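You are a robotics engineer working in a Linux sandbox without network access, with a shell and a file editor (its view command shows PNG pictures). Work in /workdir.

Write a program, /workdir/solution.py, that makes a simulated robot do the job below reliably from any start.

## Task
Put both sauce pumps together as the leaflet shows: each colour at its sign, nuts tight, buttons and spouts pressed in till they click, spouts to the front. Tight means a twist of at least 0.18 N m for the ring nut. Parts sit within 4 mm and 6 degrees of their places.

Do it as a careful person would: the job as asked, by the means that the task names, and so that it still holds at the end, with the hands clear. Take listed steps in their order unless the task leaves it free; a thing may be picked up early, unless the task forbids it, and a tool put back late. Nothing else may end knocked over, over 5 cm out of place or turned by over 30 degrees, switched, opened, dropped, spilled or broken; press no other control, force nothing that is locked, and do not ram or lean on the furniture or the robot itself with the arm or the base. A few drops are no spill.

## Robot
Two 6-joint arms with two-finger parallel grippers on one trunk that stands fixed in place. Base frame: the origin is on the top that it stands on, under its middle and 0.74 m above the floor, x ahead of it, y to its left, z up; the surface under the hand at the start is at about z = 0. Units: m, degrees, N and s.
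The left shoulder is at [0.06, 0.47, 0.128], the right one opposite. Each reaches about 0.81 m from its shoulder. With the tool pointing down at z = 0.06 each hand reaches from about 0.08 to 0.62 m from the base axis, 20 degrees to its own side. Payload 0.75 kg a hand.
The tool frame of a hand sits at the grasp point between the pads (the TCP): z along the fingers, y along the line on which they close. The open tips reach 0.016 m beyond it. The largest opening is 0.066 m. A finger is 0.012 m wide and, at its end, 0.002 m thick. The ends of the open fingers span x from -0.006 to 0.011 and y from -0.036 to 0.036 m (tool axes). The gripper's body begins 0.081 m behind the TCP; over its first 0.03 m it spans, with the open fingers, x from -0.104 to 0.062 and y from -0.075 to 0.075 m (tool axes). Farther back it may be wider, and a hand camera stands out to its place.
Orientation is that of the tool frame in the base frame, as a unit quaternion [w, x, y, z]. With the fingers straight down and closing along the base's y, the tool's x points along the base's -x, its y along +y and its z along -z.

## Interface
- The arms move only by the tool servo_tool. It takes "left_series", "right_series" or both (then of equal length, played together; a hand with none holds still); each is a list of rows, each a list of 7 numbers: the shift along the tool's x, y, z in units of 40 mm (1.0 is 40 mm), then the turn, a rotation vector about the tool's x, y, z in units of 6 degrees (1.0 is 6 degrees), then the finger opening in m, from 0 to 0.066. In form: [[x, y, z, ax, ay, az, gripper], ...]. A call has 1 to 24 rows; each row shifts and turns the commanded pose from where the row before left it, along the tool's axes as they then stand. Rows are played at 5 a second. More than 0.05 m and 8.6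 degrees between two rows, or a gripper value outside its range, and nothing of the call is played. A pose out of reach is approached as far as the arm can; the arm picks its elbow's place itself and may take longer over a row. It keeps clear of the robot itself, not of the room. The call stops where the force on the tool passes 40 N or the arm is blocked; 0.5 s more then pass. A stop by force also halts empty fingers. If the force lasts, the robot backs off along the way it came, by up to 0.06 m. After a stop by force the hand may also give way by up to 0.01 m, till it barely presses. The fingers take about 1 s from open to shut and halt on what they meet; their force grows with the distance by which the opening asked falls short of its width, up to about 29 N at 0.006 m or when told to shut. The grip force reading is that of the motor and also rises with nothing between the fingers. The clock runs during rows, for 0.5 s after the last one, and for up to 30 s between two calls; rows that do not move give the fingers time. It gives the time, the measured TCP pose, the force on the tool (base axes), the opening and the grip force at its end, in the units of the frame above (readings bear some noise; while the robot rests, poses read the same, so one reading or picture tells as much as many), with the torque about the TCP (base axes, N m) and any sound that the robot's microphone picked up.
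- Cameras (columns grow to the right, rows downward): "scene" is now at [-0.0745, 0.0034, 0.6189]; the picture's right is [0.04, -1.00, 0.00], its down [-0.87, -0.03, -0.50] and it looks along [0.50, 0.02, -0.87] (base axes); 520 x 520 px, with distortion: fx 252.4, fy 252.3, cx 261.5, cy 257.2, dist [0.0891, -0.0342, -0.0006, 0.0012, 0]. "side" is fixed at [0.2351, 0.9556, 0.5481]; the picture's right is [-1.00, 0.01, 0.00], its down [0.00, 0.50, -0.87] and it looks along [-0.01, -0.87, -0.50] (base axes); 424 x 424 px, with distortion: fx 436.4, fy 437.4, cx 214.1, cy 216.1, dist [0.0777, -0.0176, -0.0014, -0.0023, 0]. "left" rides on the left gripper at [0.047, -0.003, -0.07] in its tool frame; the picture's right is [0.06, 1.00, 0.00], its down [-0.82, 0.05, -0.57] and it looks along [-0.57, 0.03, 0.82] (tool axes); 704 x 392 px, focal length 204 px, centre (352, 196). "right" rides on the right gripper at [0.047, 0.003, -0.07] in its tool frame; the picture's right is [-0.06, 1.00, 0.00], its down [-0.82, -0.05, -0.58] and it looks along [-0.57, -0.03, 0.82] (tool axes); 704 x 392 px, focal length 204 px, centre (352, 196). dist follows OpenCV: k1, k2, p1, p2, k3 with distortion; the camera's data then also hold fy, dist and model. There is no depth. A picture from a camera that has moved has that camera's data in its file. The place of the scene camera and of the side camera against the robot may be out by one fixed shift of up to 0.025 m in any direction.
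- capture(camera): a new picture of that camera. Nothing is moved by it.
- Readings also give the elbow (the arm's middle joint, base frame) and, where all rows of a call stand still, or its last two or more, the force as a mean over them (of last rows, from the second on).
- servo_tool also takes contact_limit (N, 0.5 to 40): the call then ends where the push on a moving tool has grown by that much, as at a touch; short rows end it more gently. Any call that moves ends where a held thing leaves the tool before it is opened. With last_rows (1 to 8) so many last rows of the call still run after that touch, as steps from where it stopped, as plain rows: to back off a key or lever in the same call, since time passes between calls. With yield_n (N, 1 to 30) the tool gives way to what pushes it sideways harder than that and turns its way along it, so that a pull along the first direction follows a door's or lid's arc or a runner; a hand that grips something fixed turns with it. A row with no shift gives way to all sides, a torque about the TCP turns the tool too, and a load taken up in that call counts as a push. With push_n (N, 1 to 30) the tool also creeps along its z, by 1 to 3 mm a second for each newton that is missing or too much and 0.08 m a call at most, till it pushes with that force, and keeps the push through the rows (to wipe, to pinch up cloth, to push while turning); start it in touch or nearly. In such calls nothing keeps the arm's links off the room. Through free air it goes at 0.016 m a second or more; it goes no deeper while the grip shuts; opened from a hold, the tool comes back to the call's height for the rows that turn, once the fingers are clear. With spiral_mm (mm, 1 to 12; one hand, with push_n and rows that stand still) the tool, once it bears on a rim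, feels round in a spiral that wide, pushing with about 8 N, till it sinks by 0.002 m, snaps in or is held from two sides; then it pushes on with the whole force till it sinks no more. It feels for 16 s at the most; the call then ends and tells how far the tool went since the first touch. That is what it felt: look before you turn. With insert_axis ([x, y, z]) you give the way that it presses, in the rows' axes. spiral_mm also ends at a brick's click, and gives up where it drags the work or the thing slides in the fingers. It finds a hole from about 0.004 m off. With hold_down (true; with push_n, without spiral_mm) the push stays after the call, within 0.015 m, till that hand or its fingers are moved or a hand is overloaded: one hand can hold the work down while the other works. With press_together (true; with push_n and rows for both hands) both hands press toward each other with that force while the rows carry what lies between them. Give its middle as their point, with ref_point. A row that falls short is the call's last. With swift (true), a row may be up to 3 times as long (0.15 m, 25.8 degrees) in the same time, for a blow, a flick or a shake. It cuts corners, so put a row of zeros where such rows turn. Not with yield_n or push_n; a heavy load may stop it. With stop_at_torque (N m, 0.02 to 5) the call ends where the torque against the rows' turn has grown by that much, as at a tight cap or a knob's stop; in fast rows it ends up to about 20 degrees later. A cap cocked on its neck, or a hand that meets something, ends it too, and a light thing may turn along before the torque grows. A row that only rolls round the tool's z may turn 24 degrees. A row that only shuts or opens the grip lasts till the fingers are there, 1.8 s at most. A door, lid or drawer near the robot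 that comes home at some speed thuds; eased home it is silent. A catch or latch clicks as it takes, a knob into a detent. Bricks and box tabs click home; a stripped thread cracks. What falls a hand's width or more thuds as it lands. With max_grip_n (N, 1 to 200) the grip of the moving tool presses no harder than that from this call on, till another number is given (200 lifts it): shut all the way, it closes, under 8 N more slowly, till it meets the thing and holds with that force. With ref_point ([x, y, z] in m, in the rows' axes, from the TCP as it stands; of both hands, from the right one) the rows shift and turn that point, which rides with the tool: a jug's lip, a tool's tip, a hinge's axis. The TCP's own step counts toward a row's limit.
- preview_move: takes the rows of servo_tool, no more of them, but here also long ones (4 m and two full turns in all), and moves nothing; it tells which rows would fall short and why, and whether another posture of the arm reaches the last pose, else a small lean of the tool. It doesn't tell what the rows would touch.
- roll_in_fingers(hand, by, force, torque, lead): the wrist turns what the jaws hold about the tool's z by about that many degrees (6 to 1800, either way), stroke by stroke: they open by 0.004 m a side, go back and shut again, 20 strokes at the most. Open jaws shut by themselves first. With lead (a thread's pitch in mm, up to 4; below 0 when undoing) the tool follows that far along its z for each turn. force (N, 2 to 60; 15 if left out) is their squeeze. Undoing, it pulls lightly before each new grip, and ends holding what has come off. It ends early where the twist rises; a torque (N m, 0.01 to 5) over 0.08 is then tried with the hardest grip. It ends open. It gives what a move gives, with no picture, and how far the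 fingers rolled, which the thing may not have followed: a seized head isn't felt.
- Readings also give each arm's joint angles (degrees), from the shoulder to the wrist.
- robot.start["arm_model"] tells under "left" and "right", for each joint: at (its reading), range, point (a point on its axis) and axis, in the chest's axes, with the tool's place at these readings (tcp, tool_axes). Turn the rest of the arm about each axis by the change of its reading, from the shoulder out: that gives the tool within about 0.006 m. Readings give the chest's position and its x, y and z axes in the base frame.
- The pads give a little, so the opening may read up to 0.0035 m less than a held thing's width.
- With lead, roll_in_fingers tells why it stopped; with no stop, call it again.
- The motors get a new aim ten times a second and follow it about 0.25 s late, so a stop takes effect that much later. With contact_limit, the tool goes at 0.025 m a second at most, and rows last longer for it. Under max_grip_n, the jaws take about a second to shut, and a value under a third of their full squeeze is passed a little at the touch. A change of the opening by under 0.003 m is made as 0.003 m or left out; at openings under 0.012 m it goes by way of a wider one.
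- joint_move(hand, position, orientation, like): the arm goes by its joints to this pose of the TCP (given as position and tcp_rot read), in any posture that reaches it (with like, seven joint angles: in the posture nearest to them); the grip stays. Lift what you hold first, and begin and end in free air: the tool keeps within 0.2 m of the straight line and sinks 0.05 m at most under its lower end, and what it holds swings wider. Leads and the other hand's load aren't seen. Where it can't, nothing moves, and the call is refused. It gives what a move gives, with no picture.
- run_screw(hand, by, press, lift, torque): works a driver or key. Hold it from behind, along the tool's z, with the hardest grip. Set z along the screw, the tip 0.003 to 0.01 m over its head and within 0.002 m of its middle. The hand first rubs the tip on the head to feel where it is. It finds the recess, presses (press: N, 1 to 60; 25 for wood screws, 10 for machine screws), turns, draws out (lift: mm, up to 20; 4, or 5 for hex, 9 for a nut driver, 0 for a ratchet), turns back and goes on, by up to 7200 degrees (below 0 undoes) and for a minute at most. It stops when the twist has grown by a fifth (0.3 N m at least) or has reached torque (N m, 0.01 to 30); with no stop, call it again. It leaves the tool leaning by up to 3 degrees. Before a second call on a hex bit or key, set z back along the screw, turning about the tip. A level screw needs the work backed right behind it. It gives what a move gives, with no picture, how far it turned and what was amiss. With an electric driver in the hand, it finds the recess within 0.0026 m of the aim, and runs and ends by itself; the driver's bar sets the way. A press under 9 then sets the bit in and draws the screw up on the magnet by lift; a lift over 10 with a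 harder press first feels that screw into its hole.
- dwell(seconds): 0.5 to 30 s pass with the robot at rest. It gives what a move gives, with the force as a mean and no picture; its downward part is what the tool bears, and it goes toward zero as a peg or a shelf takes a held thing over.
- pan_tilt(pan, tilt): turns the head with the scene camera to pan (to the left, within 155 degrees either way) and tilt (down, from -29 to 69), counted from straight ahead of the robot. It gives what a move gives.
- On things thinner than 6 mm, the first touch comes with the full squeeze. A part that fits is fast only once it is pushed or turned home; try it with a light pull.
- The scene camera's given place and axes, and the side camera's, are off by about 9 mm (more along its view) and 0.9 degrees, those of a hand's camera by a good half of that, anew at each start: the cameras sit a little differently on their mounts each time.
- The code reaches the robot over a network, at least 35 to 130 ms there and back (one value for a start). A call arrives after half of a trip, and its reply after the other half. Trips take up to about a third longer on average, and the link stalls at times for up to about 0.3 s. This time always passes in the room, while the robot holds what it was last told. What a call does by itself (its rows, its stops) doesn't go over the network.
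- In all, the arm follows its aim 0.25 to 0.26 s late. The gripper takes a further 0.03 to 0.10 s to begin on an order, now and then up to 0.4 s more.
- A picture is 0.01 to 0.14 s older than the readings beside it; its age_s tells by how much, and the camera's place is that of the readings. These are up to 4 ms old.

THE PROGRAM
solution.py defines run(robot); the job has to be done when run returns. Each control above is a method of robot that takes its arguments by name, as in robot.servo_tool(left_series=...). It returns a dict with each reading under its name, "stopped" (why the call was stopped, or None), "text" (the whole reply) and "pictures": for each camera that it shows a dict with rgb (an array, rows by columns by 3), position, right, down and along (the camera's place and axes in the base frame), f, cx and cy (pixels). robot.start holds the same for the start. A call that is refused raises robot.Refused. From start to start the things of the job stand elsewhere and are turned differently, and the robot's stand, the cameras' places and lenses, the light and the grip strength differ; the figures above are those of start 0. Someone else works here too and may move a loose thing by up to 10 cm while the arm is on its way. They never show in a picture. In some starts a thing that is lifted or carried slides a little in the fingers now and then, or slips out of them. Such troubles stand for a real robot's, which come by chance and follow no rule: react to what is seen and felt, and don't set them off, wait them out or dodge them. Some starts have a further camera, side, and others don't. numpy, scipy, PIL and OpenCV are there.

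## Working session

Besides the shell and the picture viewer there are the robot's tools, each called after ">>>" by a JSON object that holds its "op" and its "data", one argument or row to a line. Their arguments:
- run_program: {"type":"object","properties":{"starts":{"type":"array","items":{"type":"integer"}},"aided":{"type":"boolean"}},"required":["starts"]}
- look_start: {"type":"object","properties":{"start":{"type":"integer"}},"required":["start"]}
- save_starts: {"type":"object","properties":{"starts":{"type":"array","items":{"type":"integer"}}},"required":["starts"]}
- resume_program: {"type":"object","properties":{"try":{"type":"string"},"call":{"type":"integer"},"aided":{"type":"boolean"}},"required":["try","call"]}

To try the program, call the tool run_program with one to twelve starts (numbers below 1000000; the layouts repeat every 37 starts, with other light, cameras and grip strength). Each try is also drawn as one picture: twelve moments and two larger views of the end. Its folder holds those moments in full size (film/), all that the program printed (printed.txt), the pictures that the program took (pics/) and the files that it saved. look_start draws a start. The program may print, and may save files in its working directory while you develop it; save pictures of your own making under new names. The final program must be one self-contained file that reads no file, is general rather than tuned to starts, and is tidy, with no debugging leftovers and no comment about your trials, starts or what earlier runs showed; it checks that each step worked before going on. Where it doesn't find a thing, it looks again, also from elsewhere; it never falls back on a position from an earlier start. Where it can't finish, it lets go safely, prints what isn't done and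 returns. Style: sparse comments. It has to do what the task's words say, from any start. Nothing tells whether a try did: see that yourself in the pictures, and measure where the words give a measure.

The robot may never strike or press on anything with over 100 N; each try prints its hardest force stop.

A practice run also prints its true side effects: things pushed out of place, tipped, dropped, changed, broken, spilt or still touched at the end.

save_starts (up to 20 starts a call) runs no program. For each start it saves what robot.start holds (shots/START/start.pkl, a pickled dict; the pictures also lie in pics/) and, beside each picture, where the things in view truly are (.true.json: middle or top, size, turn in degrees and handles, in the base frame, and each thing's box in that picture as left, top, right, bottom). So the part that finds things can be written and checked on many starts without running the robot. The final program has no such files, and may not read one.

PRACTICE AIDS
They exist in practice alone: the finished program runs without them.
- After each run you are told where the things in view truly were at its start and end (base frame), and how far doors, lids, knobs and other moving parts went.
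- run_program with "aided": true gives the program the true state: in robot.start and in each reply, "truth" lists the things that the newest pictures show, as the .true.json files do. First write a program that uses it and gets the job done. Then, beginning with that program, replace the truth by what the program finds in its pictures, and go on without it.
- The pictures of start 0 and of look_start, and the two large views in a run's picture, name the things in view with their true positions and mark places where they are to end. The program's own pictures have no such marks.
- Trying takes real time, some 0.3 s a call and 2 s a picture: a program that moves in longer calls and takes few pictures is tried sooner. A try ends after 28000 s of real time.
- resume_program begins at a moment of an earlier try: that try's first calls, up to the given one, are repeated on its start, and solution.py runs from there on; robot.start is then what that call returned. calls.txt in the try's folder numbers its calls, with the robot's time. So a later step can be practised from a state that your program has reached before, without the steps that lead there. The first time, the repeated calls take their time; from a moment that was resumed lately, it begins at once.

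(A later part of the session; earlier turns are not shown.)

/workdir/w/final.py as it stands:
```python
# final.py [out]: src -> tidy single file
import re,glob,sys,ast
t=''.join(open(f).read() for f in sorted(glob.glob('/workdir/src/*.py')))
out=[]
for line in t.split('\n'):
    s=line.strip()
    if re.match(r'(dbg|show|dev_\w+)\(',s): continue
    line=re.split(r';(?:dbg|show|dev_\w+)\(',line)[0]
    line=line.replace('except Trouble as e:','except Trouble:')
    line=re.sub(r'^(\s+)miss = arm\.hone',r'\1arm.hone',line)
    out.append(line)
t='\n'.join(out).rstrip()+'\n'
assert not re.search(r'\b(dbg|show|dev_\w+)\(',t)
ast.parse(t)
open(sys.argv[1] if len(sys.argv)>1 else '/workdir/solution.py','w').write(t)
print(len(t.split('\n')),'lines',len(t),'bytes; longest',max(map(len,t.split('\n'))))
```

```bash
cd /workdir; cp -r src w/src_ctx13a; python3 w/final.py; cat src/i_job.py
```

```text
2087 lines 104984 bytes; longest 138
# ---------------------------------------------------------------- the job

STEPS = ('barrel', 'ball', 'spring', 'plunger', 'nut', 'twist', 'button', 'spout')
NECK_TOP, BARREL_TOP, SOCKET_TOP, ROD_TOP = 0.0153, 0.0273, 0.0133, 0.0593
NUT_ROOF, TIGHT_NUT, THREAD_PITCH, TIGHT_TWIST = 0.025, 0.0033, 0.003, 0.48
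# Heights of a part's origin over the stand's plate: as it comes in, as it is let go, and at home.
HEIGHTS = {'barrel': (NECK_TOP, -0.055, -0.0647), 'ball': (BARREL_TOP + 0.007, BARREL_TOP + 0.012, -0.0527),
           'spring': (BARREL_TOP, BARREL_TOP - 0.022, -0.0547), 'plunger': (BARREL_TOP, 0.001, -0.0047),
           'nut': (ROD_TOP - NUT_ROOF, 0.0143, 0.0123), 'button': (ROD_TOP, 0.0483, 0.0483), 'spout': (SOCKET_TOP, 0.0, 0.0)}
# How far beyond a part that stands still the hand may aim, to make it click.
CLICKING = {'button': 0.026, 'spout': 0.038}
IN_SIGHT, STAND_CLOSE_BY = {'ball': 0.22, 'spout': 0.26}, 0.34
DETOUR, SPOUT_SAG = 6.0, rad(5)
ROUNDS, PATIENCE = 70, 7
# Places to try at a seat; x is along the camera's line of sight.
NUDGES = np.vstack([np.array([[0, 0, 0], [0, 0, 0], [1, 0, 0], [-1, 0, 0], [0, 1, 0], [0, -1, 0]]) * 0.0015, circle(8) * 0.0027])


class Job:
    def __init__(self, robot):
        self.rig = Rig(robot)
        self.arms = self.rig.arms
        self.pumps = {colour: {} for colour in Stand.NECKS}
        self.room, self.origin, self.doubted = None, None, []
        self.failures, self.stand_lost, self.stand_confirmed = 0, False, False

    # ------------------------------------------------------------ looking

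    def survey(self):
        views = []
        for arm in self.arms:
            arm.anchor()
            arm.follow(arm.sweep([REST]))
        for arm in self.arms:
            for q in survey_joints(arm.side, self.failures and self.rig.dice):
                if np.isnan(q).any():
                    continue
                arm.follow(arm.sweep([q]))
                views.append(arm.look())
            arm.follow(arm.sweep([REST]))
        errors, points = calibrate(views, match_features(views))
        for arm in self.arms:
            arm.errors = errors[arm.side]
        self.room, self.failures = Room(views, points), 0
        self.find_parts(views)

    def find_parts(self, views):
        """Finds the loose parts. Any that the views leave in doubt are sought from close by."""
        room = self.room
        doubts = room.find_parts(views)
        cells = grid([0.15, 0.32, 0.48], np.linspace(-0.52, 0.52, 7), [room.floor + 0.02]).reshape(-1, 3)
        cells = np.vstack([cells[gap(cells, ROBOT + room.stand.blocks) > 0], room.stand.p + 0.02 * UP])
        seen = sum(view.shows(cells, room.blockers()) / norm(cells - view.C, axis=1) ** 2 for view in views)
        places = [(name, place) for rank in range(3) for name in doubts for place in doubts[name][rank:rank + 1]]
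        for wanted, place in places + [(None, cell) for cell in cells[np.argsort(seen)]]:
            missing = [name for name in WANTED if room.missing(KINDS[name]) > 0]
            if wanted in missing or missing and not wanted:
                arm = self.arms[int(place[1] < 0)]
                close = self.look_from(arm, vantages(arm, place, self.blocks(arm), room.blockers()))
                area = np.clip(place[:2, None] + [-0.12, 0.12], TABLE[:, :1], TABLE[:, 1:])
                for name in missing if len(close) > 1 else ():
                    room.look_for(KINDS[name], close, area, 0.95 ** self.failures)
                dbg('SEEK', wanted, place, len(close), missing)

    def look_from(self, arm, places):
        """Pictures from those of the joint positions that the empty hand can safely come to."""
        views, arm.opening = [], OPEN
        for q in places:
            if np.isfinite(q).all() and clearances(*arm.spheres(q[None], OPEN), self.blocks(arm)).min() > 0.015:
                with contextlib.suppress(NoWay):
                    self.go(arm, q)
                    views.append(arm.look())
        return views

    def look_around(self):
        """Looks over the table anew, from other places each time."""
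        free = [arm for arm in self.arms if not arm.held]
        views = [v for arm in free for v in self.look_from(arm, survey_joints(arm.side, self.rig.dice))]
        before = self.room.surveyed_stand
        self.room.find_stand_again(views)
        self.stand_lost, self.stand_confirmed = False, self.stand_lost and norm(self.room.stand.p - before.p) < 0.005
        if free == self.arms:
            self.find_parts(views)
        dbg('LOOKED', len(views), {k: self.room.missing(KINDS[k]) for k in WANTED if self.room.missing(KINDS[k])}, dev_loose(self))

    def fit_stand(self, view, near, blockers=()):
        """Fits the stand to a close picture, which also makes up for the arm's remaining error at this place.

        Returns False if the picture shows that the stand has gone from there."""
        room, stand = self.room, self.room.surveyed_stand
        blockers = [*blockers, *room.fitted]
        guesses = [stand.copy(), shifted(stand, [view], blockers, flat_shifts(0.012))]
        for guess in guesses:
            fit(guess, [view], blockers, [0.002, 0.002, 0.0005, 1e-5, 1e-5, 0.004], (0.002, 0.001, 0.0005, 0.0003), pivot=near)
            guess.score = edge_score(guess, [view], blockers)[0]
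        count = len(stand.edges(view, blockers)[0])
        if count < 40:
            dbg('  stand hidden', count)
            return True
        best = guesses[int(guesses[1].score > guesses[0].score + 0.03)]
        dbg('  stand moved', (best.at((near - stand.p) @ stand.R) - near) * 1000, '%.1f' % deg(turn_of(best.R @ stand.R.T)[2]), 'score %.2f n %d' % (best.score, count));show(view, best)
        if best.score * (count + 40) / (count + 10) < STAND_CLOSE_BY:
            return False
        room.move_stand(best)
        return True

    def check_stand(self, view, near, blockers=()):
        if not self.fit_stand(view, near, blockers) and not self.stand_confirmed:
            self.stand_lost = True
            raise Trouble('the stand is not where it was')

    def is_doubted(self, thing):
        return any(norm(thing.p - p) < 0.006 for p in self.doubted)

    def sighted(self, thing, view, reach):
        """A loose part as a close picture shows it. If it does not show, that is believed once for each place."""
        blockers, shifts = self.room.blockers(thing), flat_shifts(reach)
        if not upright(thing) and len(thing.edges(view, blockers)[0]) < 25:
            return thing
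        scores = close_score(thing, view, blockers, shifts) - 4 * norm(shifts, axis=1)
        best = polished(thing.copy(shifts[scores.argmax()]), view, blockers, STANDING)
        dbg('  relocate' if reach > 0.01 else '  check', thing.kind.sort, (best.p - thing.p) * 1000, 'score %.2f' % best.score);show(view, best)
        if best.score > IN_SIGHT.get(thing.kind.name, 0.3):
            return best
        if self.is_doubted(thing):
            return thing
        self.doubted.append(thing.p)
        raise Trouble(f'the {thing.kind.name} is not where it was')

    def relocate(self, thing, view):
        """Returns how far a loose part is from where it was thought to be."""
        best = self.sighted(thing, view, 0.024)
        moved, thing.p, thing.R = norm(best.p - thing.p), best.p, best.R
        return moved

    def inspect(self, arm, view=None, touched=False):
        """Measures how the part sits in the fingers. Returns whether it has slid or swung."""
        self.check_hold(arm)
        if arm.held.kind.name == 'ball':
            return False
        view, before, (p, R) = view or arm.look(), self.in_room(arm), arm.pose
        grasped = arm.grasped.carried_to(p, R)
        now = in_fingers([grasped] + [before] * int(displaced(before, grasped)), view, arm.at(PAD), R[:, 1], touched)
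        moved = displaced(now, before)
        dbg('  in hand' + ' MOVED' * int(moved), (now.seen_from(p, R).p - arm.grasped.p) * 1000, deg(turn_of(R.T @ now.R @ arm.grasped.R.T)), 'score %.2f' % now.score, 'width %.1f' % (arm.width * 1000), dev_error(self, now));show(view, now)
        arm.held = now.seen_from(p, R)
        return moved

    def seat_views(self, arm, thing):
        if thing.kind.name in SUNK:
            neck = np.r_[thing.p[:2], self.room.stand.p[2]]
            for each, height in itertools.product((arm, self.other(arm)), (0.14, 0.17)):
                yield from self.look_from(each, [overhead(each, neck + height * UP, self.blocks(each))])
        else:
            yield arm.look()
            for q in vantages(arm, thing.middle, self.blocks(arm), []):
                yield from self.look_from(arm, [q])

    def is_seated(self, arm, thing):
        for view in self.seat_views(arm, thing):
            self.fit_stand(view, thing.p)
            score = seated_score(thing, view, self.room.blockers(thing))
            dbg('  seated', thing.kind.name, '%.2f' % score);show(view, thing, label='seated');dev_seated(self, thing, view)
            if score > 1:
                return True
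        return False

    # ------------------------------------------------------------ moving

    def other(self, arm):
        return self.arms[arm is self.arms[0]]

    def blocks(self, arm, without=None):
        return self.room.blocks(without) + self.other(arm).blocks(REST)

    def go(self, arm, q):
        if np.isnan(q).any():
            raise NoWay('out of reach')
        if np.abs(self.other(arm).q - REST).max() > 0.15:
            self.other(arm).travel(REST, self.room.blocks() + arm.blocks(arm.q))
        try:
            arm.travel(q, self.blocks(arm))
        except NoWay:
            arm.travel(REST, self.blocks(arm))
            arm.travel(q, self.blocks(arm))

    def in_room(self, arm):
        return arm.held.carried_to(*arm.pose)

    def check_hold(self, arm):
        if arm.width < 0.5 * GRIPS[arm.held.kind.sort][1]:
            lost, arm.held = arm.held, None
            arm.grip(open_for(lost))
            raise Trouble(f'the {lost.kind.name} has left the fingers')

    def close_on(self, arm, thing, p, R, play=PLAY):
        """Shuts the fingers on a loose part. Returns False, with the hand still over it, if the part has shifted."""
        dbg('take', arm.name, thing.kind.name, 'tilt %.0f' % between(R[:, 2], -UP), thing.p, 'lying' * (not upright(thing)))
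        wanted = thing.seen_from(p, R)
        arm.opening = open_for(thing, play)
        self.go(arm, arm.raised(arm.solve(p + 0.04 * UP, R), 0.025))
        if self.relocate(thing, arm.look()) > 0.006:
            return False
        R = thing.R @ wanted.R.T
        p = thing.p - R @ wanted.p
        arm.glide(p + 0.04 * UP, R)
        arm.hone(PAD, p + R @ PAD + 0.04 * UP, R, 0.002, 0.005)
        self.sighted(thing, arm.look(), 0.003)
        if arm.glide(p + 0.003 * UP, R, 0.008):
            raise Trouble(f'something is in the way to the {thing.kind.name}')
        miss = arm.hone(PAD, p + R @ PAD, R, 0.001, 0.0015)
        arm.grip(0.0)
        dbg('  miss', miss * 1000, 'width %.1f' % (arm.width * 1000), dev_error(self, thing))
        if abs(arm.width + 0.0015 - GRIPS[thing.kind.sort][1]) > 0.0045:
            self.room.vacant += [(thing.kind.name, thing.at(thing.kind.core))] * (arm.width < 0.003 and self.is_doubted(thing))
            arm.grip(open_for(thing, play))
            raise Trouble(f'the fingers have missed the {thing.kind.name}')
        return True

    def square(self, arm, thing, p, R, angle):
        """Turns a lying part on the spot by shutting the fingers on it askew."""
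        if self.close_on(arm, thing, p, R, 2 * PLAY):
            arm.grip(open_for(thing, 2 * PLAY))
            arm.lift(0.06)
            turned = thing.turned(rz(angle), grip_point(thing))
            thing.p, thing.R = turned.p, turned.R
            self.relocate(thing, arm.look())

    def take(self, arm, thing, p, R):
        if not self.close_on(arm, thing, p, R):
            return
        p, R = arm.pose
        held, point = thing.seen_from(p, R), (grip_point(thing) - p) @ R
        held = held.copy(point * [0, -1, 0])
        if thing.kind.name != 'ball':
            held = held.turned(swing(held.R[:, 2], unit(held.R[:, 2] * [1, 0, 1])), point * [1, 0, 1])
            held = polished(held.carried_to(p, R), arm.look(), [], STANDING, pivot=arm.at(PAD))
            held.pattern = coil_pattern(held, arm.view, UNMOVED)[0] if thing.kind.name == 'spring' else None
            held = held.seen_from(p, R)
        arm.held = arm.grasped = held
        self.room.loose.remove(thing)
        self.origin = spot_of(thing)
        arm.glide(p + 0.04 * UP, R, 0.006)
        self.inspect(arm)

    def offer(self, arm, seat):
        """Brings the held part over its seat and looks at both. Returns the hand's axes for going on."""
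        for _ in range(3):
            cost, R = puts(arm, arm.held, seat, self.blocks(arm), SLACK)
            if not np.isfinite(cost):
                raise Trouble('the seat is out of reach')
            q = arm.raised(arm.solve(seat.entry + HOVER * UP - R @ arm.held.p, R, SLACK), headroom(arm.held))
            self.go(arm, peeking(arm, q, seat, self.room, self.blocks(arm)) if seat.base is self.room.stand else q)
            view, before = arm.look(), seat.entry
            moved = self.inspect(arm, view)
            if seat.base is self.room.stand:
                self.check_stand(view, seat.entry, [self.in_room(arm)])
            if not moved and norm(seat.entry - before) < 0.006:
                break
        if seat.rod:
            blockers = [self.in_room(arm)] + self.room.blockers(seat.rod)
            fit(seat.rod, [view], blockers, np.r_[0.0003, 0.0003, 0.0002, rad([2, 2, 0.1])])
            dbg('  rod', (seat.entry - seat.home)[:2] * 1000, 'score %.2f' % edge_score(seat.rod, [view], blockers)[0]);show(view, seat.rod)
        return R

    def level(self, arm, seat, R):
        """The hand's axes near R that turn the held part as its seat wants it."""
        if arm.held.kind.name == 'ball':
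            return R
        options = seat.axes @ arm.held.R.T
        return options[np.einsum('nij,ij->n', options, R).argmax()]

    def line_up(self, arm, seat, R, nudge):
        """Holds the part just over its seat, so that the mouth that goes in first is in line."""
        mouth = NUT_ROOF * UP * (seat.rod is not None)
        goal = seat.entry + nudge + HOVER * UP
        for tries in range(5):
            R = self.level(arm, seat, R)
            arm.anchor()
            if norm(self.in_room(arm).p - goal) > 0.008 or norm(turn_of(R @ arm.pose[1].T)) > rad(3.5):
                q = arm.solve(goal - R @ arm.held.p, R, 2 * SLACK)
                if np.isnan(q).any():
                    raise Trouble('the seat is out of reach')
                rise = np.clip(self.in_room(arm).p[2] - goal[2], 0.004, headroom(arm.held) - 0.012)
                arm.follow(arm.sweep([arm.raised(q, rise), q], 0.008))
< truncated lines 287-373 >
...       self.room.fitted.append(thing)
        self.pumps[colour][thing.kind.sort] = thing
        if not self.is_seated(arm, thing):
            self.room.fitted.remove(self.pumps[colour].pop(thing.kind.sort))
            raise Trouble(f'the {thing.kind.name} does not show in its seat')

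    def set_down(self, arm, seat):
        if seat.base is self.room.stand:
            self.enter(arm, seat)
        else:
            R = self.level(arm, seat, self.offer(arm, seat))
            arm.glide(seat.entry + HOVER * UP - R @ arm.held.p, R, 0.006)
            arm.hone(arm.held.p, seat.entry + 0.003 * UP, R, 0.003, 0.002)
            self.inspect(arm)
            self.lower(arm, seat.entry[2] - 0.001)
            dbg('  set down', (self.in_room(arm).p - seat.entry) * 1000, 'tilt %.0f' % between(R[:, 2], -UP))
        thing = self.let_go(arm)
        thing.p[2], thing.R = seat.home[2], seat.axes[np.einsum('nij,ij->n', seat.axes, thing.R).argmax()]
        if thing.kind.name == 'spout':
            thing = thing.turned(turn(thing.R[:, 1] * SPOUT_SAG), thing.at(0.006 * UP))
        self.room.loose.append(thing)
        self.relocate(thing, arm.look())

    def tighten(self, colour):
        """Screws a nut down in long strokes with a light grip, and twists it tight with a firm one."""
        stand, nut = self.room.stand, self.pumps[colour]['nut']
        spot = Stand.NECKS[colour] + 0.022 * UP
        arm = min(self.arms, key=lambda arm: norm((nut.p - shoulder(arm.side))[:2]))
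        R = hand_down(deg(np.arctan2(*(nut.p - shoulder(arm.side))[1::-1])))
        arm.opening = OPEN
        self.go(arm, arm.raised(arm.solve(stand.at(spot) - R @ PAD, R, rad(10)), 0.06))
        self.check_stand(arm.look(), nut.p)
        pivot = stand.at(spot)
        q = arm.solve(pivot - R @ PAD, R, rad(10))
        start, end = free_roll(arm, q, self.room.fixed)[::-arm.side]
        arm.follow(arm.sweep([arm.raised(q, 0.03)], 0.008))
        arm.hone(PAD, pivot + 0.03 * UP, R, 0.002, 0.005)
        arm.glide(pivot - R @ PAD, R, 0.008)
        dbg('tighten', colour, arm.name, (arm.at(PAD) - pivot) * 1000, deg(arm.q), deg([start, end]))
        if norm(arm.at(PAD) - pivot) > 0.009:
            raise Trouble('the fingers do not come down beside the nut')
        turned, tight = 0.0, False
        while not tight and turned < rad(1800):
            arm.roll(np.r_[q[:5], start], pivot)
            miss = arm.hone(PAD, pivot, arm.pose[1], 0.001, 0.002)
            arm.grip(0.0, 8)
            if self.has_nut(arm):
                pitch = THREAD_PITCH * abs(end - start) / (2 * np.pi)
                stopped = arm.roll(np.r_[arm.q[:5], end], pivot, pitch, rad(7), stop_at_torque=0.13)
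                dbg('  stroke', '%.0f' % deg(turned + abs(arm.q[5] - start)), miss * 1000, (arm.at(PAD) - pivot) * 1000, arm.reading('moment'), 'width %.1f tilt %.1f' % (arm.width * 1000, between(arm.pose[1][:, 2], -UP)))
                tight = stopped and self.cinch(arm)
            turned += max(abs(arm.q[5] - start), rad(120))
            arm.grip(OPEN)
            arm.anchor()
        arm.lift(0.06)
        view = arm.look()
        self.fit_stand(view, nut.p)
        heights = np.arange(-0.002, 0.013, 0.001)
        nut.p = stand.at(Stand.NECKS[colour] + TIGHT_NUT * UP)
        scores = edge_score(nut, [view], [], heights[:, None] * UP)
        dbg('  tight', tight, scores);show(view, nut, label='tight');dev_seated(self, nut, view)
        if not tight or heights[scores.argmax()] > 0.0035:
            nut.p = nut.p + heights[scores.argmax()] * UP
            raise Trouble(f'the {colour} pump\'s nut is not down and tight')
        self.pumps[colour]['twist'] = nut

    def has_nut(self, arm):
        return abs(arm.width + 0.001 - GRIPS['nut'][1]) < 0.004

    def cinch(self, arm):
        """Twists on with a firm grip. Returns whether the nut is tight."""
        if self.has_nut(arm):
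            arm.grip(0.0)
        for _ in range(12):
            if not self.has_nut(arm) or arm.servo([[0, 0, 0, 0, 0, 0.2, 0.0]]):
                break
            dbg('    cinch %.1f %.2f' % (deg(arm.q[5]), arm.reading('moment')[2]))
            if arm.reading('moment')[2] > TIGHT_TWIST:
                arm.servo([[0, 0, 0, 0, 0, -0.3, 0.0]])
                return True
        return False

    # ------------------------------------------------------------ deciding

    def seat(self, sort, colour):
        stand, point = self.room.stand, Stand.NECKS[colour]
        if sort == 'spout':
            return Seat(stand, point + Stand.TO_SOCKET, HEIGHTS[sort], (stand.R @ rz(-np.pi / 2))[None], colour)
        return Seat(stand, point, HEIGHTS[sort], colour=colour, rod=self.pumps[colour].get('plunger') if sort == 'nut' else None)

    def seats(self, thing):
        sort = thing.kind.sort
        return [self.seat(sort, colour) for colour, pump in self.pumps.items()
                if sort not in pump and thing.kind.name in (sort, f'{colour} {sort}')]

    def spots(self, thing):
        """Free places where a part may wait; a spout stands up only in a socket."""
        if thing.kind.name != 'spout':
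            return self.table_spots(thing)
        sockets = [Seat(self.room.stand, seat.point, (SOCKET_TOP, 0.005, 0.002)) for seat in self.seats(thing)]
        return [seat for seat in sockets if all(norm(t.p - seat.home) > 0.02 for t in self.room.loose + [thing])]

    def table_spots(self, thing):
        room = self.room
        points = grid(np.arange(0.1, 0.46, 0.015), np.arange(-0.36, 0.361, 0.015), [room.floor + 0.022]).reshape(-1, 3)
        rims = gap(points - 0.012 * UP, [b for tray in room.trays for b in tray.blocks[:4]])
        tall = [b for b in room.blocks(thing) if b.middle[2] + b.half[-1] > room.floor + 0.02]
        space = np.where(rims > 0.028, np.minimum(gap(points, tall), 0.11), 0) - 0.1 * np.abs(points[:, 1])
        spots = []
        while len(spots) < 10 and space.max() > 0.02:
            point = points[space.argmax()] * [1, 1, 0]
            space[norm((points - point)[:, :2], axis=1) < 0.08] = 0
            spots.append(Seat(Thing(None, point, np.eye(3)), 0 * UP, [room.floor_at(point) - thing.shape.bottom] * 3))
        return spots

    def carries(self, thing, seats):
        """For each seat, the best way there: cost, hand position, hand axes, arm, seat."""
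        options = [(arm, self.blocks(arm, thing)) for arm in self.arms]
        options = [(arm, takes(arm, thing, blocks), blocks) for arm, blocks in options]
        return [min(((*best_carry(arm, thing, ways, seat, blocks), arm, seat) for arm, ways, blocks in options),
                    key=lambda way: way[0]) for seat in seats]

    def righting(self, thing, without=None):
        """The cost of taking a lying part at such a slant that it can be stood up."""
        return min([np.inf] + [cost for arm in self.arms for cost, _, R in takes(arm, thing, self.blocks(arm, without))
                               if R[:, 2] @ thing.R[:, 2] < -0.55])

    def beds(self, thing):
        """Seats on which a fallen part could be laid on its side, each with the cost of standing it up from there."""
        beds, rims = [], [b for tray in self.room.trays for b in tray.blocks[:4]]
        laid = thing if lying(thing) else thing.put(thing.p, ry(np.pi / 2))
        foot = np.r_[laid.middle[:2], laid.at(thing.shape.cloud)[:, 2].min()]
        for spot, angle in itertools.product(self.table_spots(thing), rad(np.arange(0, 360, 30))):
            there = laid.turned(rz(angle), foot).copy(spot.home - foot)
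            if gap(there.at(thing.shape.cloud), rims).min() > 0.008:
                beds.append((self.righting(there), spot_of(there)))
        return sorted(beds, key=lambda bed: bed[0])[:24]

    def detour(self, thing, seat):
        """The best way to set a part down where, and so that, it can be taken on to its seat."""
        best, spots = (np.inf,), self.spots(thing)
        self.room.loose.remove(thing)
        for way in sorted(self.carries(thing, spots), key=lambda way: way[0]):
            if way[0] < best[0]:
                _, p, R, arm, spot = way
                there = thing.put(spot.home, puts(arm, thing.seen_from(p, R), spot, self.blocks(arm))[1] @ R.T @ thing.R)
                onward = self.carries(there, [seat])[0][0]
                best = min(best, (way[0] + (onward if upright(thing) else min(onward, 4)), *way[1:]), key=lambda way: way[0])
        if best[0] > 8 and not upright(thing) and (beds := self.beds(thing)):
            for (onward, _), way in zip(beds, self.carries(thing, [bed for _, bed in beds])):
                best = min(best, (way[0] + onward + 5, *way[1:]), key=lambda way: way[0])
        self.room.loose.append(thing)
        return best

    def squaring(self, thing):
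        """Arm, hand position, axes and angle for turning a lying part that is hard to get at as it lies, or None."""
        def room_for(part):
            return gap(part.at(part.shape.cloud) + 0.006 * UP, self.room.blocks(thing)).min()

        best, bar = None, min([np.inf] + [way[0] for arm in self.arms for way in takes(arm, thing, self.blocks(arm, thing))]) - DETOUR
        for arm, angle in itertools.product(self.arms, rad([20, -20, 40, -40])):
            turned = thing.turned(rz(angle), grip_point(thing))
            if room_for(turned) > min(room_for(thing), 0.002) - 0.001:
                for cost, p, R in takes(arm, turned, self.blocks(arm), 2 * PLAY):
                    if cost + abs(angle) < bar:
                        best, bar = (arm, thing, p, R, angle), cost + abs(angle)
        return best

    def plan(self, sort):
        """The next carry, and its cost: parts are matched to pumps for the least trouble, and the hardest goes first."""
        things = [t for t in self.room.loose if t.kind.sort == sort]
        for thing in things:
            if sort == 'spring' and not upright(thing):
                either = min(thing, thing.turned(rz(np.pi), thing.middle), key=lambda end: self.righting(end, thing))
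                thing.p, thing.R = either.p, either.R
        ways = {(thing, way[4].colour): way for thing in things for way in self.carries(thing, self.seats(thing))}
        matches = [pairs for pairs in itertools.combinations(ways, len(things)) if len(set(itertools.chain(*pairs))) == 2 * len(pairs)]
        match = min(matches, key=lambda pairs: sum(min(ways[pair][0], 20) for pair in pairs))
        thing, colour = max(match, key=lambda pair: ways[pair][0])
        way = ways[thing, colour]
        if way[0] > DETOUR and sort != 'ball':
            other = self.detour(thing, way[4])
            dbg('DETOUR?', '%.1f %.1f' % (way[0], other[0]))
            way = other if other[0] + DETOUR < way[0] else way
        dbg('STEP', sort, colour, '%.1f' % way[0], [round(float(w[0]), 1) for w in ways.values()])
        return thing, *way

    def nearest(self, arm, seats):
        """The seat that the held part is brought to most easily, or None."""
        costs = [puts(arm, arm.held, seat, self.blocks(arm), SLACK)[0] for seat in seats]
        return seats[np.argmin(costs)] if np.isfinite(costs).any() else None

    def put_by(self, arm):
        spot = self.nearest(arm, self.spots(arm.held)) or self.nearest(arm, [self.origin])
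        if not spot:
            raise Trouble(f'there is no place for the {arm.held.kind.name}')
        self.set_down(arm, spot)

    def advance(self, step, colour):
        if step == 'twist':
            return self.tighten(colour)
        arm = next((arm for arm in self.arms if arm.held), None)
        if arm:
            seat = self.nearest(arm, self.seats(arm.held) if self.failures % 2 or step in ('ball', 'spout') else [])
            if not seat:
                self.put_by(arm)
                return self.look_around()
        elif any(thing.kind.sort == step for thing in self.room.loose):
            thing, cost, p, R, arm, seat = self.plan(step)
            if cost > 3 * DETOUR and lying(thing) and (squaring := self.squaring(thing)):
                return self.square(*squaring)
            if not np.isfinite(cost):
                self.room.vacant += [(thing.kind.name, thing.at(thing.kind.core))] * (not plain(thing))
                self.room.allow_for_cloth()
                raise Trouble(f'there is no way to bring the {thing.kind.name}')
            self.take(arm, thing, p, R)
        else:
            # A part that is nowhere else may be in its seat.
            kind, seat = KINDS.get(step) or KINDS[f'{colour} {step}'], self.seat(step, colour)
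            return self.confirm(self.arms[int(seat.home[1] < 0)], Thing(kind.shape, seat.home, seat.axes[0], kind), colour)
        if arm.held:
            (self.fit_part if seat.colour else self.set_down)(arm, seat)

    def withdraw(self):
        for arm in self.arms:
            if arm.held:
                with contextlib.suppress(Trouble):
                    self.check_hold(arm)
            if arm.pose[0][2] < 0.25 and arm.lift(0.05):
                arm.held = None
                arm.grip(min(arm.width + 0.012, OPEN))
                arm.lift(0.05)

    def recover(self):
        self.withdraw()
        if self.stand_lost or not any(arm.held for arm in self.arms):
            self.look_around()

    def undone(self):
        return [(step, colour) for step in STEPS for colour, pump in self.pumps.items() if step not in pump]

    def work(self):
        troubled = False
        for _ in range(ROUNDS):
            left = self.undone()
            if not left or self.failures > PATIENCE:
                return
            try:
                if not self.room:
                    self.survey()
                elif troubled:
                    self.recover()
                troubled = False
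                self.advance(*left[0])
            except MISHAPS as trouble:
                print('Trying again:', trouble);dbg('TROUBLE', trouble, '' if isinstance(trouble, Trouble) else _tb.format_exc())
                troubled, self.failures = True, self.failures + 1
            if self.undone() != left:
                self.failures, self.stand_confirmed = 0, False;dev_state(self)

    def finish(self):
        """Sets down what is still held and takes the hands clear."""
        for arm in self.arms if self.room else ():
            for places in (self.spots, lambda _: [self.origin], self.table_spots, self.table_spots):
                with contextlib.suppress(*MISHAPS):
                    if self.undone():
                        self.withdraw()
                    if arm.held and (spot := self.nearest(arm, places(arm.held))):
                        self.set_down(arm, spot)
            with contextlib.suppress(*MISHAPS):
                self.go(arm, REST)


def run(robot):
    job = Job(robot)
    job.work()
    job.finish()
    left = ', '.join(f'{step} of the {colour} pump' for step, colour in job.undone())
    print(f'Not done: {left}.' if left else 'Both pumps are put together.')
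```

```bash
cd /workdir; cat src/h_plan.py src/f_room.py
```

```text
# ---------------------------------------------------------------- planning

# Height on the part at which the pads take it, and its width there.
GRIPS = {'barrel': (0.083, 0.038), 'ball': (0.0, 0.016), 'spring': (0.035, 0.026), 'plunger': (0.045, 0.010),
         'nut': (0.015, 0.052), 'button': (0.016, 0.038), 'spout': (0.038, 0.010)}
OFFSETS = {'ball': [0, -0.0025, 0.0025], 'plunger': [0, 0.012, -0.01], 'spring': [0, -0.02], 'spout': [0, 0.005]}
PITCHES = np.array([0, 8, 15, 22, 30, 37, 44, 50, 57, 63, 76, 90, 104, 118, 132, 146])
PITCHES = np.r_[PITCHES, -PITCHES[1:]]
YAWS = np.arange(0, 360, 7.5)
HOVER, HEADROOM, PLAY, STROKE = 0.005, 0.022, 0.018, rad(138)


def grip_point(thing):
    height, width = GRIPS[thing.kind.sort]
    if upright(thing) and thing.kind.name != 'ball':
        return thing.at(height * UP)
    return thing.at((0.034 if thing.kind.sort == 'plunger' else height) * UP) + 0.002 * (width < 0.02) * UP


def open_for(thing, play=PLAY):
    return min(GRIPS[thing.kind.sort][1] + play, OPEN)


def combined(*values):
    return [a.ravel() for a in np.meshgrid(*values)]


def strain(q):
    """Grows as the joints near their limits."""
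    return np.exp(-np.minimum(q - JOINT_LOW, JOINT_HIGH - q) / rad(5)).sum(-1)


def appraise(arm, stages, opening, blocks, load=None, margin=0.0):
    """The cost of having the arm pass through stages of joint positions; a load counts at the last of them."""
    q = np.array(stages)
    fine = np.isfinite(q).all((0, 2)) & (np.abs(np.diff(q, axis=0)) < 0.6).all((0, 2))
    cost = np.where(fine, strain(q).max(0) + (q[0, :, 5] ** 2 + q[0, :, 3] ** 2) / 40, np.inf)
    for k, stage in enumerate(q):
        left = np.flatnonzero(np.isfinite(cost))
        if len(left):
            gaps = clearances(*arm.spheres(stage[left], opening, load if k == len(q) - 1 else None), blocks) - margin
            cost[left] += np.where(gaps.min(1) > -0.002, 2 * np.exp(-gaps / np.where(gaps > 0, 0.004, 0.0015)).sum(1), np.inf)
    return cost


def takes(arm, thing, blocks, play=PLAY):
    """The best ways to take a thing, one for each angle against its axis: cost, hand position and axes."""
    sort, turns_freely = thing.kind.sort, thing.shape.round and not lying(thing)
    flat, axes, (x, y, z) = not thing.shape.round and lying(thing), thing.R, thing.R[:, 2]
    if thing.shape.round:
        axes = swing(UP, np.sign(z) * thing.R[:, 2]) if turns_freely else rz(np.arctan2(y, x)) @ ry(np.arccos(z))
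    yaws = YAWS if turns_freely else 90 * flat + np.array([0.0, 180.0])
    offsets = OFFSETS.get(sort, [0]) if sort == 'ball' or lying(thing) else [0]
    yaw, pitch, off = combined(yaws, PITCHES[np.abs(PITCHES) >= 44 * flat], offsets)
    R = axes @ hand_down(yaw, pitch)
    yaw, pitch, off, R = (values[R[:, 2, 2] < -0.5] for values in (yaw, pitch, off, R))
    p = grip_point(thing) - R @ PAD + off[:, None] * (R[:, :, 0] if sort == 'ball' else thing.R[:, 2])
    stages = [arm.solve(p + rise * UP, R) for rise in (0, 0.02, 0.04)]
    cost = appraise(arm, stages + [arm.raised(stages[-1], 0.025)], open_for(thing, play), blocks)
    cost += 2 * (1 + R[:, 2, 2]) + 1.5 * (off != 0)
    if not thing.shape.round and not flat:
        cost += 1.5 * (R[:, :, 0] @ thing.R[:, 0] > 0)
    if lying(thing) and play == PLAY:
        cost[fouled(thing, p, R)] = np.inf
    groups = pitch if turns_freely else pitch + 4 * yaw
    best = [np.flatnonzero(groups == g)[cost[groups == g].argmin()] for g in np.unique(groups)]
    return [(cost[k], p[k], R[k]) for k in sorted(best, key=cost.__getitem__) if np.isfinite(cost[k])]


def fouled(thing, p, R):
    """Whether the fingers, at each of these poses, would shut on a wider piece of the thing than they are meant to."""
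    across = GRIPS[thing.kind.sort][1] / 2 + 0.003
    edges = np.vstack([FINGER_EDGES + [0, y, 0] for y in (-across, across)])
    return gap(p[:, None] + edges @ np.swapaxes(R, 1, 2), thing.blocks).min(1) < 0


class Seat:
    """Where a part is to go: a point of a base, and the heights over it at which the part's origin comes in,
    is let go and rests. axes are the ways in which it may be turned there; rod is a plunger that it goes onto."""

    def __init__(self, base, point, heights, axes=rz(rad(YAWS)), colour=None, rod=None):
        self.base, self.point, self.heights, self.axes, self.colour, self.rod = base, point, heights, axes, colour, rod

    @property
    def entry(self):
        middle = self.base.at(self.point)
        return np.r_[(self.rod.at(PLUNGER.height * UP) if self.rod else middle)[:2], middle[2] + self.heights[0]]

    release, home = (property(lambda self, k=k: self.base.at(self.point) + self.heights[k] * UP) for k in (1, 2))


def spot_of(thing):
    return Seat(Thing(None, thing.p, np.eye(3)), 0 * UP, (0, 0, 0), thing.R @ rz(rad(YAWS if thing.shape.round else [0])))


def headroom(thing):
    return HEADROOM + (0.025 if thing.kind.name == 'nut' else 0)


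def puts(arm, held, seat, blocks, slack=0.0):
    """The best way to put a held thing on a seat: cost and hand axes."""
    if held.kind.name == 'ball':
        R = hand_down(*combined(YAWS[::2], PITCHES[:10]))
    else:
        R = seat.axes @ held.R.T
    low, high = (arm.solve(origin - R @ held.p, R, slack) for origin in (seat.release, seat.entry + HOVER * UP))
    cost = appraise(arm, [low, high, arm.raised(high, headroom(held))], open_for(held, 0.008), blocks, held.at(held.shape.cloud))
    tilt = np.arccos(np.clip(-R[:, 2, 2], -1, 1))
    if seat.colour and held.kind.name != 'ball':
        cost += np.where(tilt < rad(46) + slack, (tilt / rad(30)) ** 2 * np.where(R[:, 2, 0] > 0, 2, 1), np.inf)
    else:
        cost += tilt ** 2
    return cost.min(), R[cost.argmin()]


def best_carry(arm, thing, ways, seat, blocks):
    """Cost, hand position and axes for taking a thing so that it can be put on a seat."""
    best = np.inf, None, None
    for cost, p, R in ways:
        if cost < best[0]:
            best = min(best, (cost + puts(arm, thing.seen_from(p, R), seat, blocks)[0], p, R), key=lambda way: way[0])
    return best


def overhead(arm, eye, blocks):
    """Joint positions that have the hand's camera at eye with the spot below it in view."""
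    yaw, pitch = combined(YAWS, [0, -8, -15, -22, -30, -40])
    R = hand_down(yaw, pitch)
    q = arm.solve(eye - R @ CAMERA, R)
    return q[np.argmin(appraise(arm, [q], OPEN, blocks, margin=0.018) + 0.1 * np.nan_to_num(norm(q - arm.q, axis=1)) - 0.03 * pitch)]


def vantages(arm, point, blocks, blockers):
    """Up to three joint positions from which the hand's camera sees a point from close by and from different sides."""
    R = hand_down(*combined(YAWS[::2], np.arange(-30, 61, 15)))
    eyes = point - 0.23 * R @ ry(rad(-12))[:, 2]
    p, chosen = eyes - R @ CAMERA, []
    q = arm.solve(p, R)
    cost = np.where(p[:, 2] > point[2] + 0.11, appraise(arm, [q], OPEN, blocks, margin=0.018), np.inf)
    for k in np.flatnonzero(np.isfinite(cost)):
        cost[k] += 9 * any(thing.hides(point[None], eyes[k])[0] for thing in blockers)
    while len(chosen) < 3 and cost.min() < 8:
        chosen.append(q[cost.argmin()])
        cost += 9 * np.exp(-(norm(eyes - eyes[cost.argmin()], axis=1) / 0.07) ** 2)
    return chosen


def peeking(arm, q, seat, room, blocks):
    """Joint positions near q, with the wrist swung so that the held part does not hide its seat."""
    _, R, _, wrist = forward(arm.side, q)
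    lean, pitch = combined([0, -10, 10], [0, -9, 9, -18, 18])
    R = R @ rx(rad(lean)) @ ry(rad(pitch))
    options = inverse(arm.side, wrist + HAND * R[..., 2], R, SLACK)
    cost = appraise(arm, [options], arm.width, blocks, arm.held.at(arm.held.shape.cloud), 0.015) + 0.04 * np.hypot(lean, pitch)
    for k in np.flatnonzero(np.isfinite(cost)):
        view, blockers = arm.foreseen(options[k]), [arm.held.carried_to(*arm.pose_at(options[k])), *room.fitted]
        points = room.stand.edges(view, blockers)[0]
        cost[k] += 3 * np.exp(-len(points) / 60) + 2 * np.exp(-(norm(points - seat.base.at(seat.point), axis=1) < 0.045).sum() / 30)
        if seat.rod:
            cost[k] += 2 * np.mean(~view.shows(seat.rod.at(circle(12) * 0.005 + PLUNGER.height * UP), blockers[:1]))
    return options[cost.argmin()] if np.isfinite(cost.min()) else q


def free_roll(arm, q, blocks):
    """The ends of a stroke of the last joint, near its middle, in which the hand keeps clear."""
    for middle in rad(sorted(np.arange(-90, 91, 10), key=abs)):
        rolls = middle + STROKE * np.linspace(-0.5, 0.5, 12)
        if clearances(*arm.spheres(np.c_[np.tile(q[:5], (len(rolls), 1)), rolls], OPEN), blocks).min() > 0.015:
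            return rolls[[0, -1]]
    raise NoWay('there is no room to turn')


# ---------------------------------------------------------------- the room

TABLE = np.array([(0.02, 0.62), (-0.68, 0.68)])
ROBOT = [post(0, 0, 0.06, 0.04), post(-0.02, 0, 0.045, 0.7),
         *(post(*shoulder(side)[:2], *size) for side in (1, -1) for size in ((0.115, 0.04), (0.075, 0.16)))]
WANTED = {'red button': 1, 'yellow button': 1, 'red plunger': 1, 'yellow plunger': 1, 'nut': 2, 'barrel': 2,
          'spout': 2, 'spring': 2, 'ball': 2}
SURE = {'button': 0.48, 'plunger': 0.31, 'nut': 0.31, 'barrel': 0.31, 'spout': 0.33, 'spring': 0.22, 'ball': 0.27}


def plain(thing):
    return thing.score > 1.3 * SURE[thing.kind.sort]


def find_trays(views, blockers, floor):
    points = grid(np.arange(0.05, 0.6, 0.004), np.arange(-0.66, 0.66, 0.004), [floor + 0.008])[:, :, 0]
    wood, count = finish_map(views, 'wood', points, blockers)
    bare = np.where(count > 0, 0.5 - wood, 0)
    cells, matches = np.moveaxis(np.mgrid[-46:47, -46:47], 0, -1) * 0.004, []
    yaws = rad(np.arange(-45, 45, 3))
    for yaw in yaws:
        out = np.abs(cells @ rz(yaw)[:2, :2]).max(-1) - Tray.HALF
        inner, outer = (out < 0) & (out > -0.02), (out > 0) & (out < 0.02)
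        matches.append(cv2.filter2D(bare, -1, inner / inner.sum() - outer / outer.sum(), borderType=cv2.BORDER_CONSTANT))
    matches, trays = np.array(matches), []
    for _ in range(2):
        k, i, j = np.unravel_index(matches.argmax(), matches.shape)
        if matches[k, i, j] > 0.25:
            trays.append(Thing(Tray(), [*points[i, j, :2], floor], rz(yaws[k])))
            fit(trays[-1], views, blockers, [0.004, 0.004, 1e-4, 1e-3, 1e-3, 0.03])
        matches[:, norm(points - points[i, j], axis=2) < 0.24] = 0
    return trays


def find_walls(views, blockers, floor):
    """The table stands in a corner: its far edge and its right edge are at the walls."""
    walls = []
    for axis, sign, ways, across in ((0, 1, np.arange(0.56, 0.9, 0.004), np.arange(-0.5, -0.2, 0.01)),
                                     (1, -1, np.arange(0.52, 0.9, 0.004), np.arange(0.22, 0.58, 0.01))):
        points = np.moveaxis(grid(*[sign * ways, across][::1 - 2 * axis], [floor])[:, :, 0], axis, 0)
        wood = np.percentile(finish_map(views, 'wood', points, blockers)[0], 75, axis=1) > 0.3
        edge = ways[np.argmin(np.r_[wood[:-1], False])]
        walls.append(Block(np.eye(3)[axis] * sign * (edge + 2), [2, 2, 2]))
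    return walls + [Block(walls[0].middle + [-0.09, 0, 2.22], [2, 2, 2])]


def find_leaflet(points):
    """The leaflet is the leaning plane that holds most of the points that were seen."""
    points, tip, best = points[(points[:, 2] > 0.02) & (points[:, 2] < 0.27) & (points[:, 0] > 0.33)], rad(30), []
    for yaw in rad(np.arange(-50, 50, 0.5)):
        R = rz(yaw) @ ry(tip)
        depth = points @ R[:, 0]
        counts, bins = np.histogram(depth, np.arange(0, 0.7, 0.003))
        best.append((counts.max(), bins[counts.argmax()] + 0.0015, yaw))
    count, depth, yaw = max(best)
    if count < 40:
        return []
    R = rz(yaw) @ ry(tip)
    across = np.sort((points @ R[:, 1])[np.abs(points @ R[:, 0] - depth) < 0.003])
    low, high = max(np.split(across, np.flatnonzero(np.diff(across) > 0.045) + 1), key=len)[[1, -2]]
    foot = depth * np.tan(tip)
    return [Block(R @ [depth + 0.1, (low + high) / 2, foot + 0.11], [0.1, (high - low) / 2 + 0.03, 0.22], R)]


def find_cloth(views, blockers, floor):
    levels = floor + np.arange(0.015, 0.14, 0.02)
    points = grid(np.arange(0.3, 0.64, 0.008), np.arange(-0.5, 0.3, 0.008), levels)
    solid = finish_map(views, 'yellow', points, blockers)[0] > 0.55
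    heap = ndimage.binary_opening(ndimage.binary_closing(solid[..., 0], iterations=2), iterations=3)
    top = ndimage.maximum_filter((solid * levels).max(2), 3) + 0.015
    inner = ndimage.binary_erosion(heap)[::3, ::3]
    return [post(x, y, 0.018, z) for (x, y, _), z in zip(points[::3, ::3, 0][inner], top[::3, ::3][inner])]


class Room:
    """What is known of the things on the table."""

    def __init__(self, views, points):
        self.stand = find_stand(views)
        self.surveyed_stand, self.floor = self.stand.copy(), self.stand.p[2] - Stand.HEIGHT
        self.walls = find_walls(views, [self.stand], self.floor)
        self.cloth = self.cloth_core = find_cloth(views, [self.stand], self.floor)
        self.fixed = [Block([0, 0, self.floor - 1.002], [2, 2, 1]), *self.walls, *find_leaflet(points), *ROBOT]
        self.trays, self.loose, self.fitted, self.holders, self.vacant = [], [], [], [], []

    def find_parts(self, views):
        """Finds the trays and the loose parts anew. Returns doubtful places by kind."""
        self.trays, self.loose = find_trays(views, [self.stand], self.floor), []
        return {name: self.look_for(KINDS[name], views, TABLE) for name in WANTED}

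    def move_stand(self, new):
        """What sits in the stand goes along with it."""
        for thing in self.fitted + [t for t in self.loose if t.p[2] > self.stand.p[2] - 0.02]:
            moved = thing.seen_from(self.stand.p, self.stand.R).carried_to(new.p, new.R)
            thing.p, thing.R = moved.p, moved.R
        self.stand.p, self.stand.R = new.p, new.R

    def find_stand_again(self, views):
        guesses = [self.surveyed_stand.copy()]
        with contextlib.suppress(Trouble):
            guesses.append(find_stand(views))
        for guess in guesses:
            blockers = [t.seen_from(self.stand.p, self.stand.R).carried_to(guess.p, guess.R) for t in self.fitted]
            near = watching(views, guess.p + 0.02 * UP, [])
            fit(guess, near, blockers, [0.003, 0.003, 0.001, 1e-5, 1e-5, 0.02])
            guess.score = edge_score(guess, near, blockers)[0]
        self.surveyed_stand = best_of(guesses)
        self.move_stand(self.surveyed_stand)

    def allow_for_cloth(self):
        """The cloth is soft, so a hand may come nearer to it where there is no other way."""
        self.cloth_core = [post(*b.middle[:2], 0.7 * b.half[0], 1.3 * b.half[1]) for b in self.cloth_core]

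    def blocks(self, without=None):
        things = [self.stand, *self.trays, *self.loose, *self.fitted]
        return self.fixed + self.cloth_core + self.holders + [b for t in things if t is not without for b in t.blocks]

    def blockers(self, without=None, solid=('barrel', 'nut')):
        return [self.stand] + [t for t in self.loose + self.fitted if t is not without and t.kind.name in solid]

    def floor_at(self, points):
        """The height of the table, a tray or the stand's plate under these points."""
        levels = [(tray, Tray.FLOOR) for tray in self.trays] + [(self.stand, Stand.HEIGHT)]
        return self.floor + np.max([height * (np.abs((points - t.p) @ t.R)[..., :2] < t.shape.HALF).all(-1) for t, height in levels], 0)

    def missing(self, kind):
        return WANTED[kind.name] - sum(t.kind is kind for t in self.loose + self.fitted)

    def look_for(self, kind, views, area, rigour=1.0):
        """Adds the parts of this kind that are missing and show within area (spans of x and y). Returns doubtful places."""
        ground = grid(*(np.arange(*span, 0.004) for span in area), [0.0])[:, :, 0]
        ground[..., 2], doubts = self.floor_at(ground), []
        # A squat part looks much the same in all its stances, so it is not taken to be upright before the others are tried.
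        for stage, (stances, tries) in enumerate([([UPRIGHT], 6), (kind.stances, 8), ([UPRIGHT], 30)]):
            if self.missing(kind) > 0:
                taken = self.fixed + [b for t in [self.stand] + self.loose + self.fitted for b in t.blocks]
                taken += self.cloth * (kind.finish == 'yellow') + self.holders * (kind.name != 'spout')
                taken += [post(*p[:2], 0.008, 0.2) for name, p in self.vacant if name == kind.name]
                found = doubts + [t for stance in stances for t in search(kind, views, self.blockers(), taken, ground, stance, tries)]
                early, doubts = stage == 0 and UPSIDE_DOWN in kind.stances, []
                for thing in sorted(found, key=lambda thing: -thing.score):
                    if gap(thing.at(kind.marrow), [b for t in self.loose for b in t.blocks]).min() > 0.002:
                        likely = plain(thing) and not early or stage == 2 and thing.score > rigour * SURE[kind.sort]
                        (self.loose if likely and self.missing(kind) > 0 else doubts).append(thing)
        if kind.name == 'spout':
            self.holders += [post(*t.p[:2], 0.012, self.floor + 0.03) for t in self.loose if t.kind is kind and t.R[2, 2] > 0.99]
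        places = [thing.at(kind.core) for thing in doubts]
        return [place for k, place in enumerate(places) if all(norm(place - other) > 0.04 for other in places[:k])]
```

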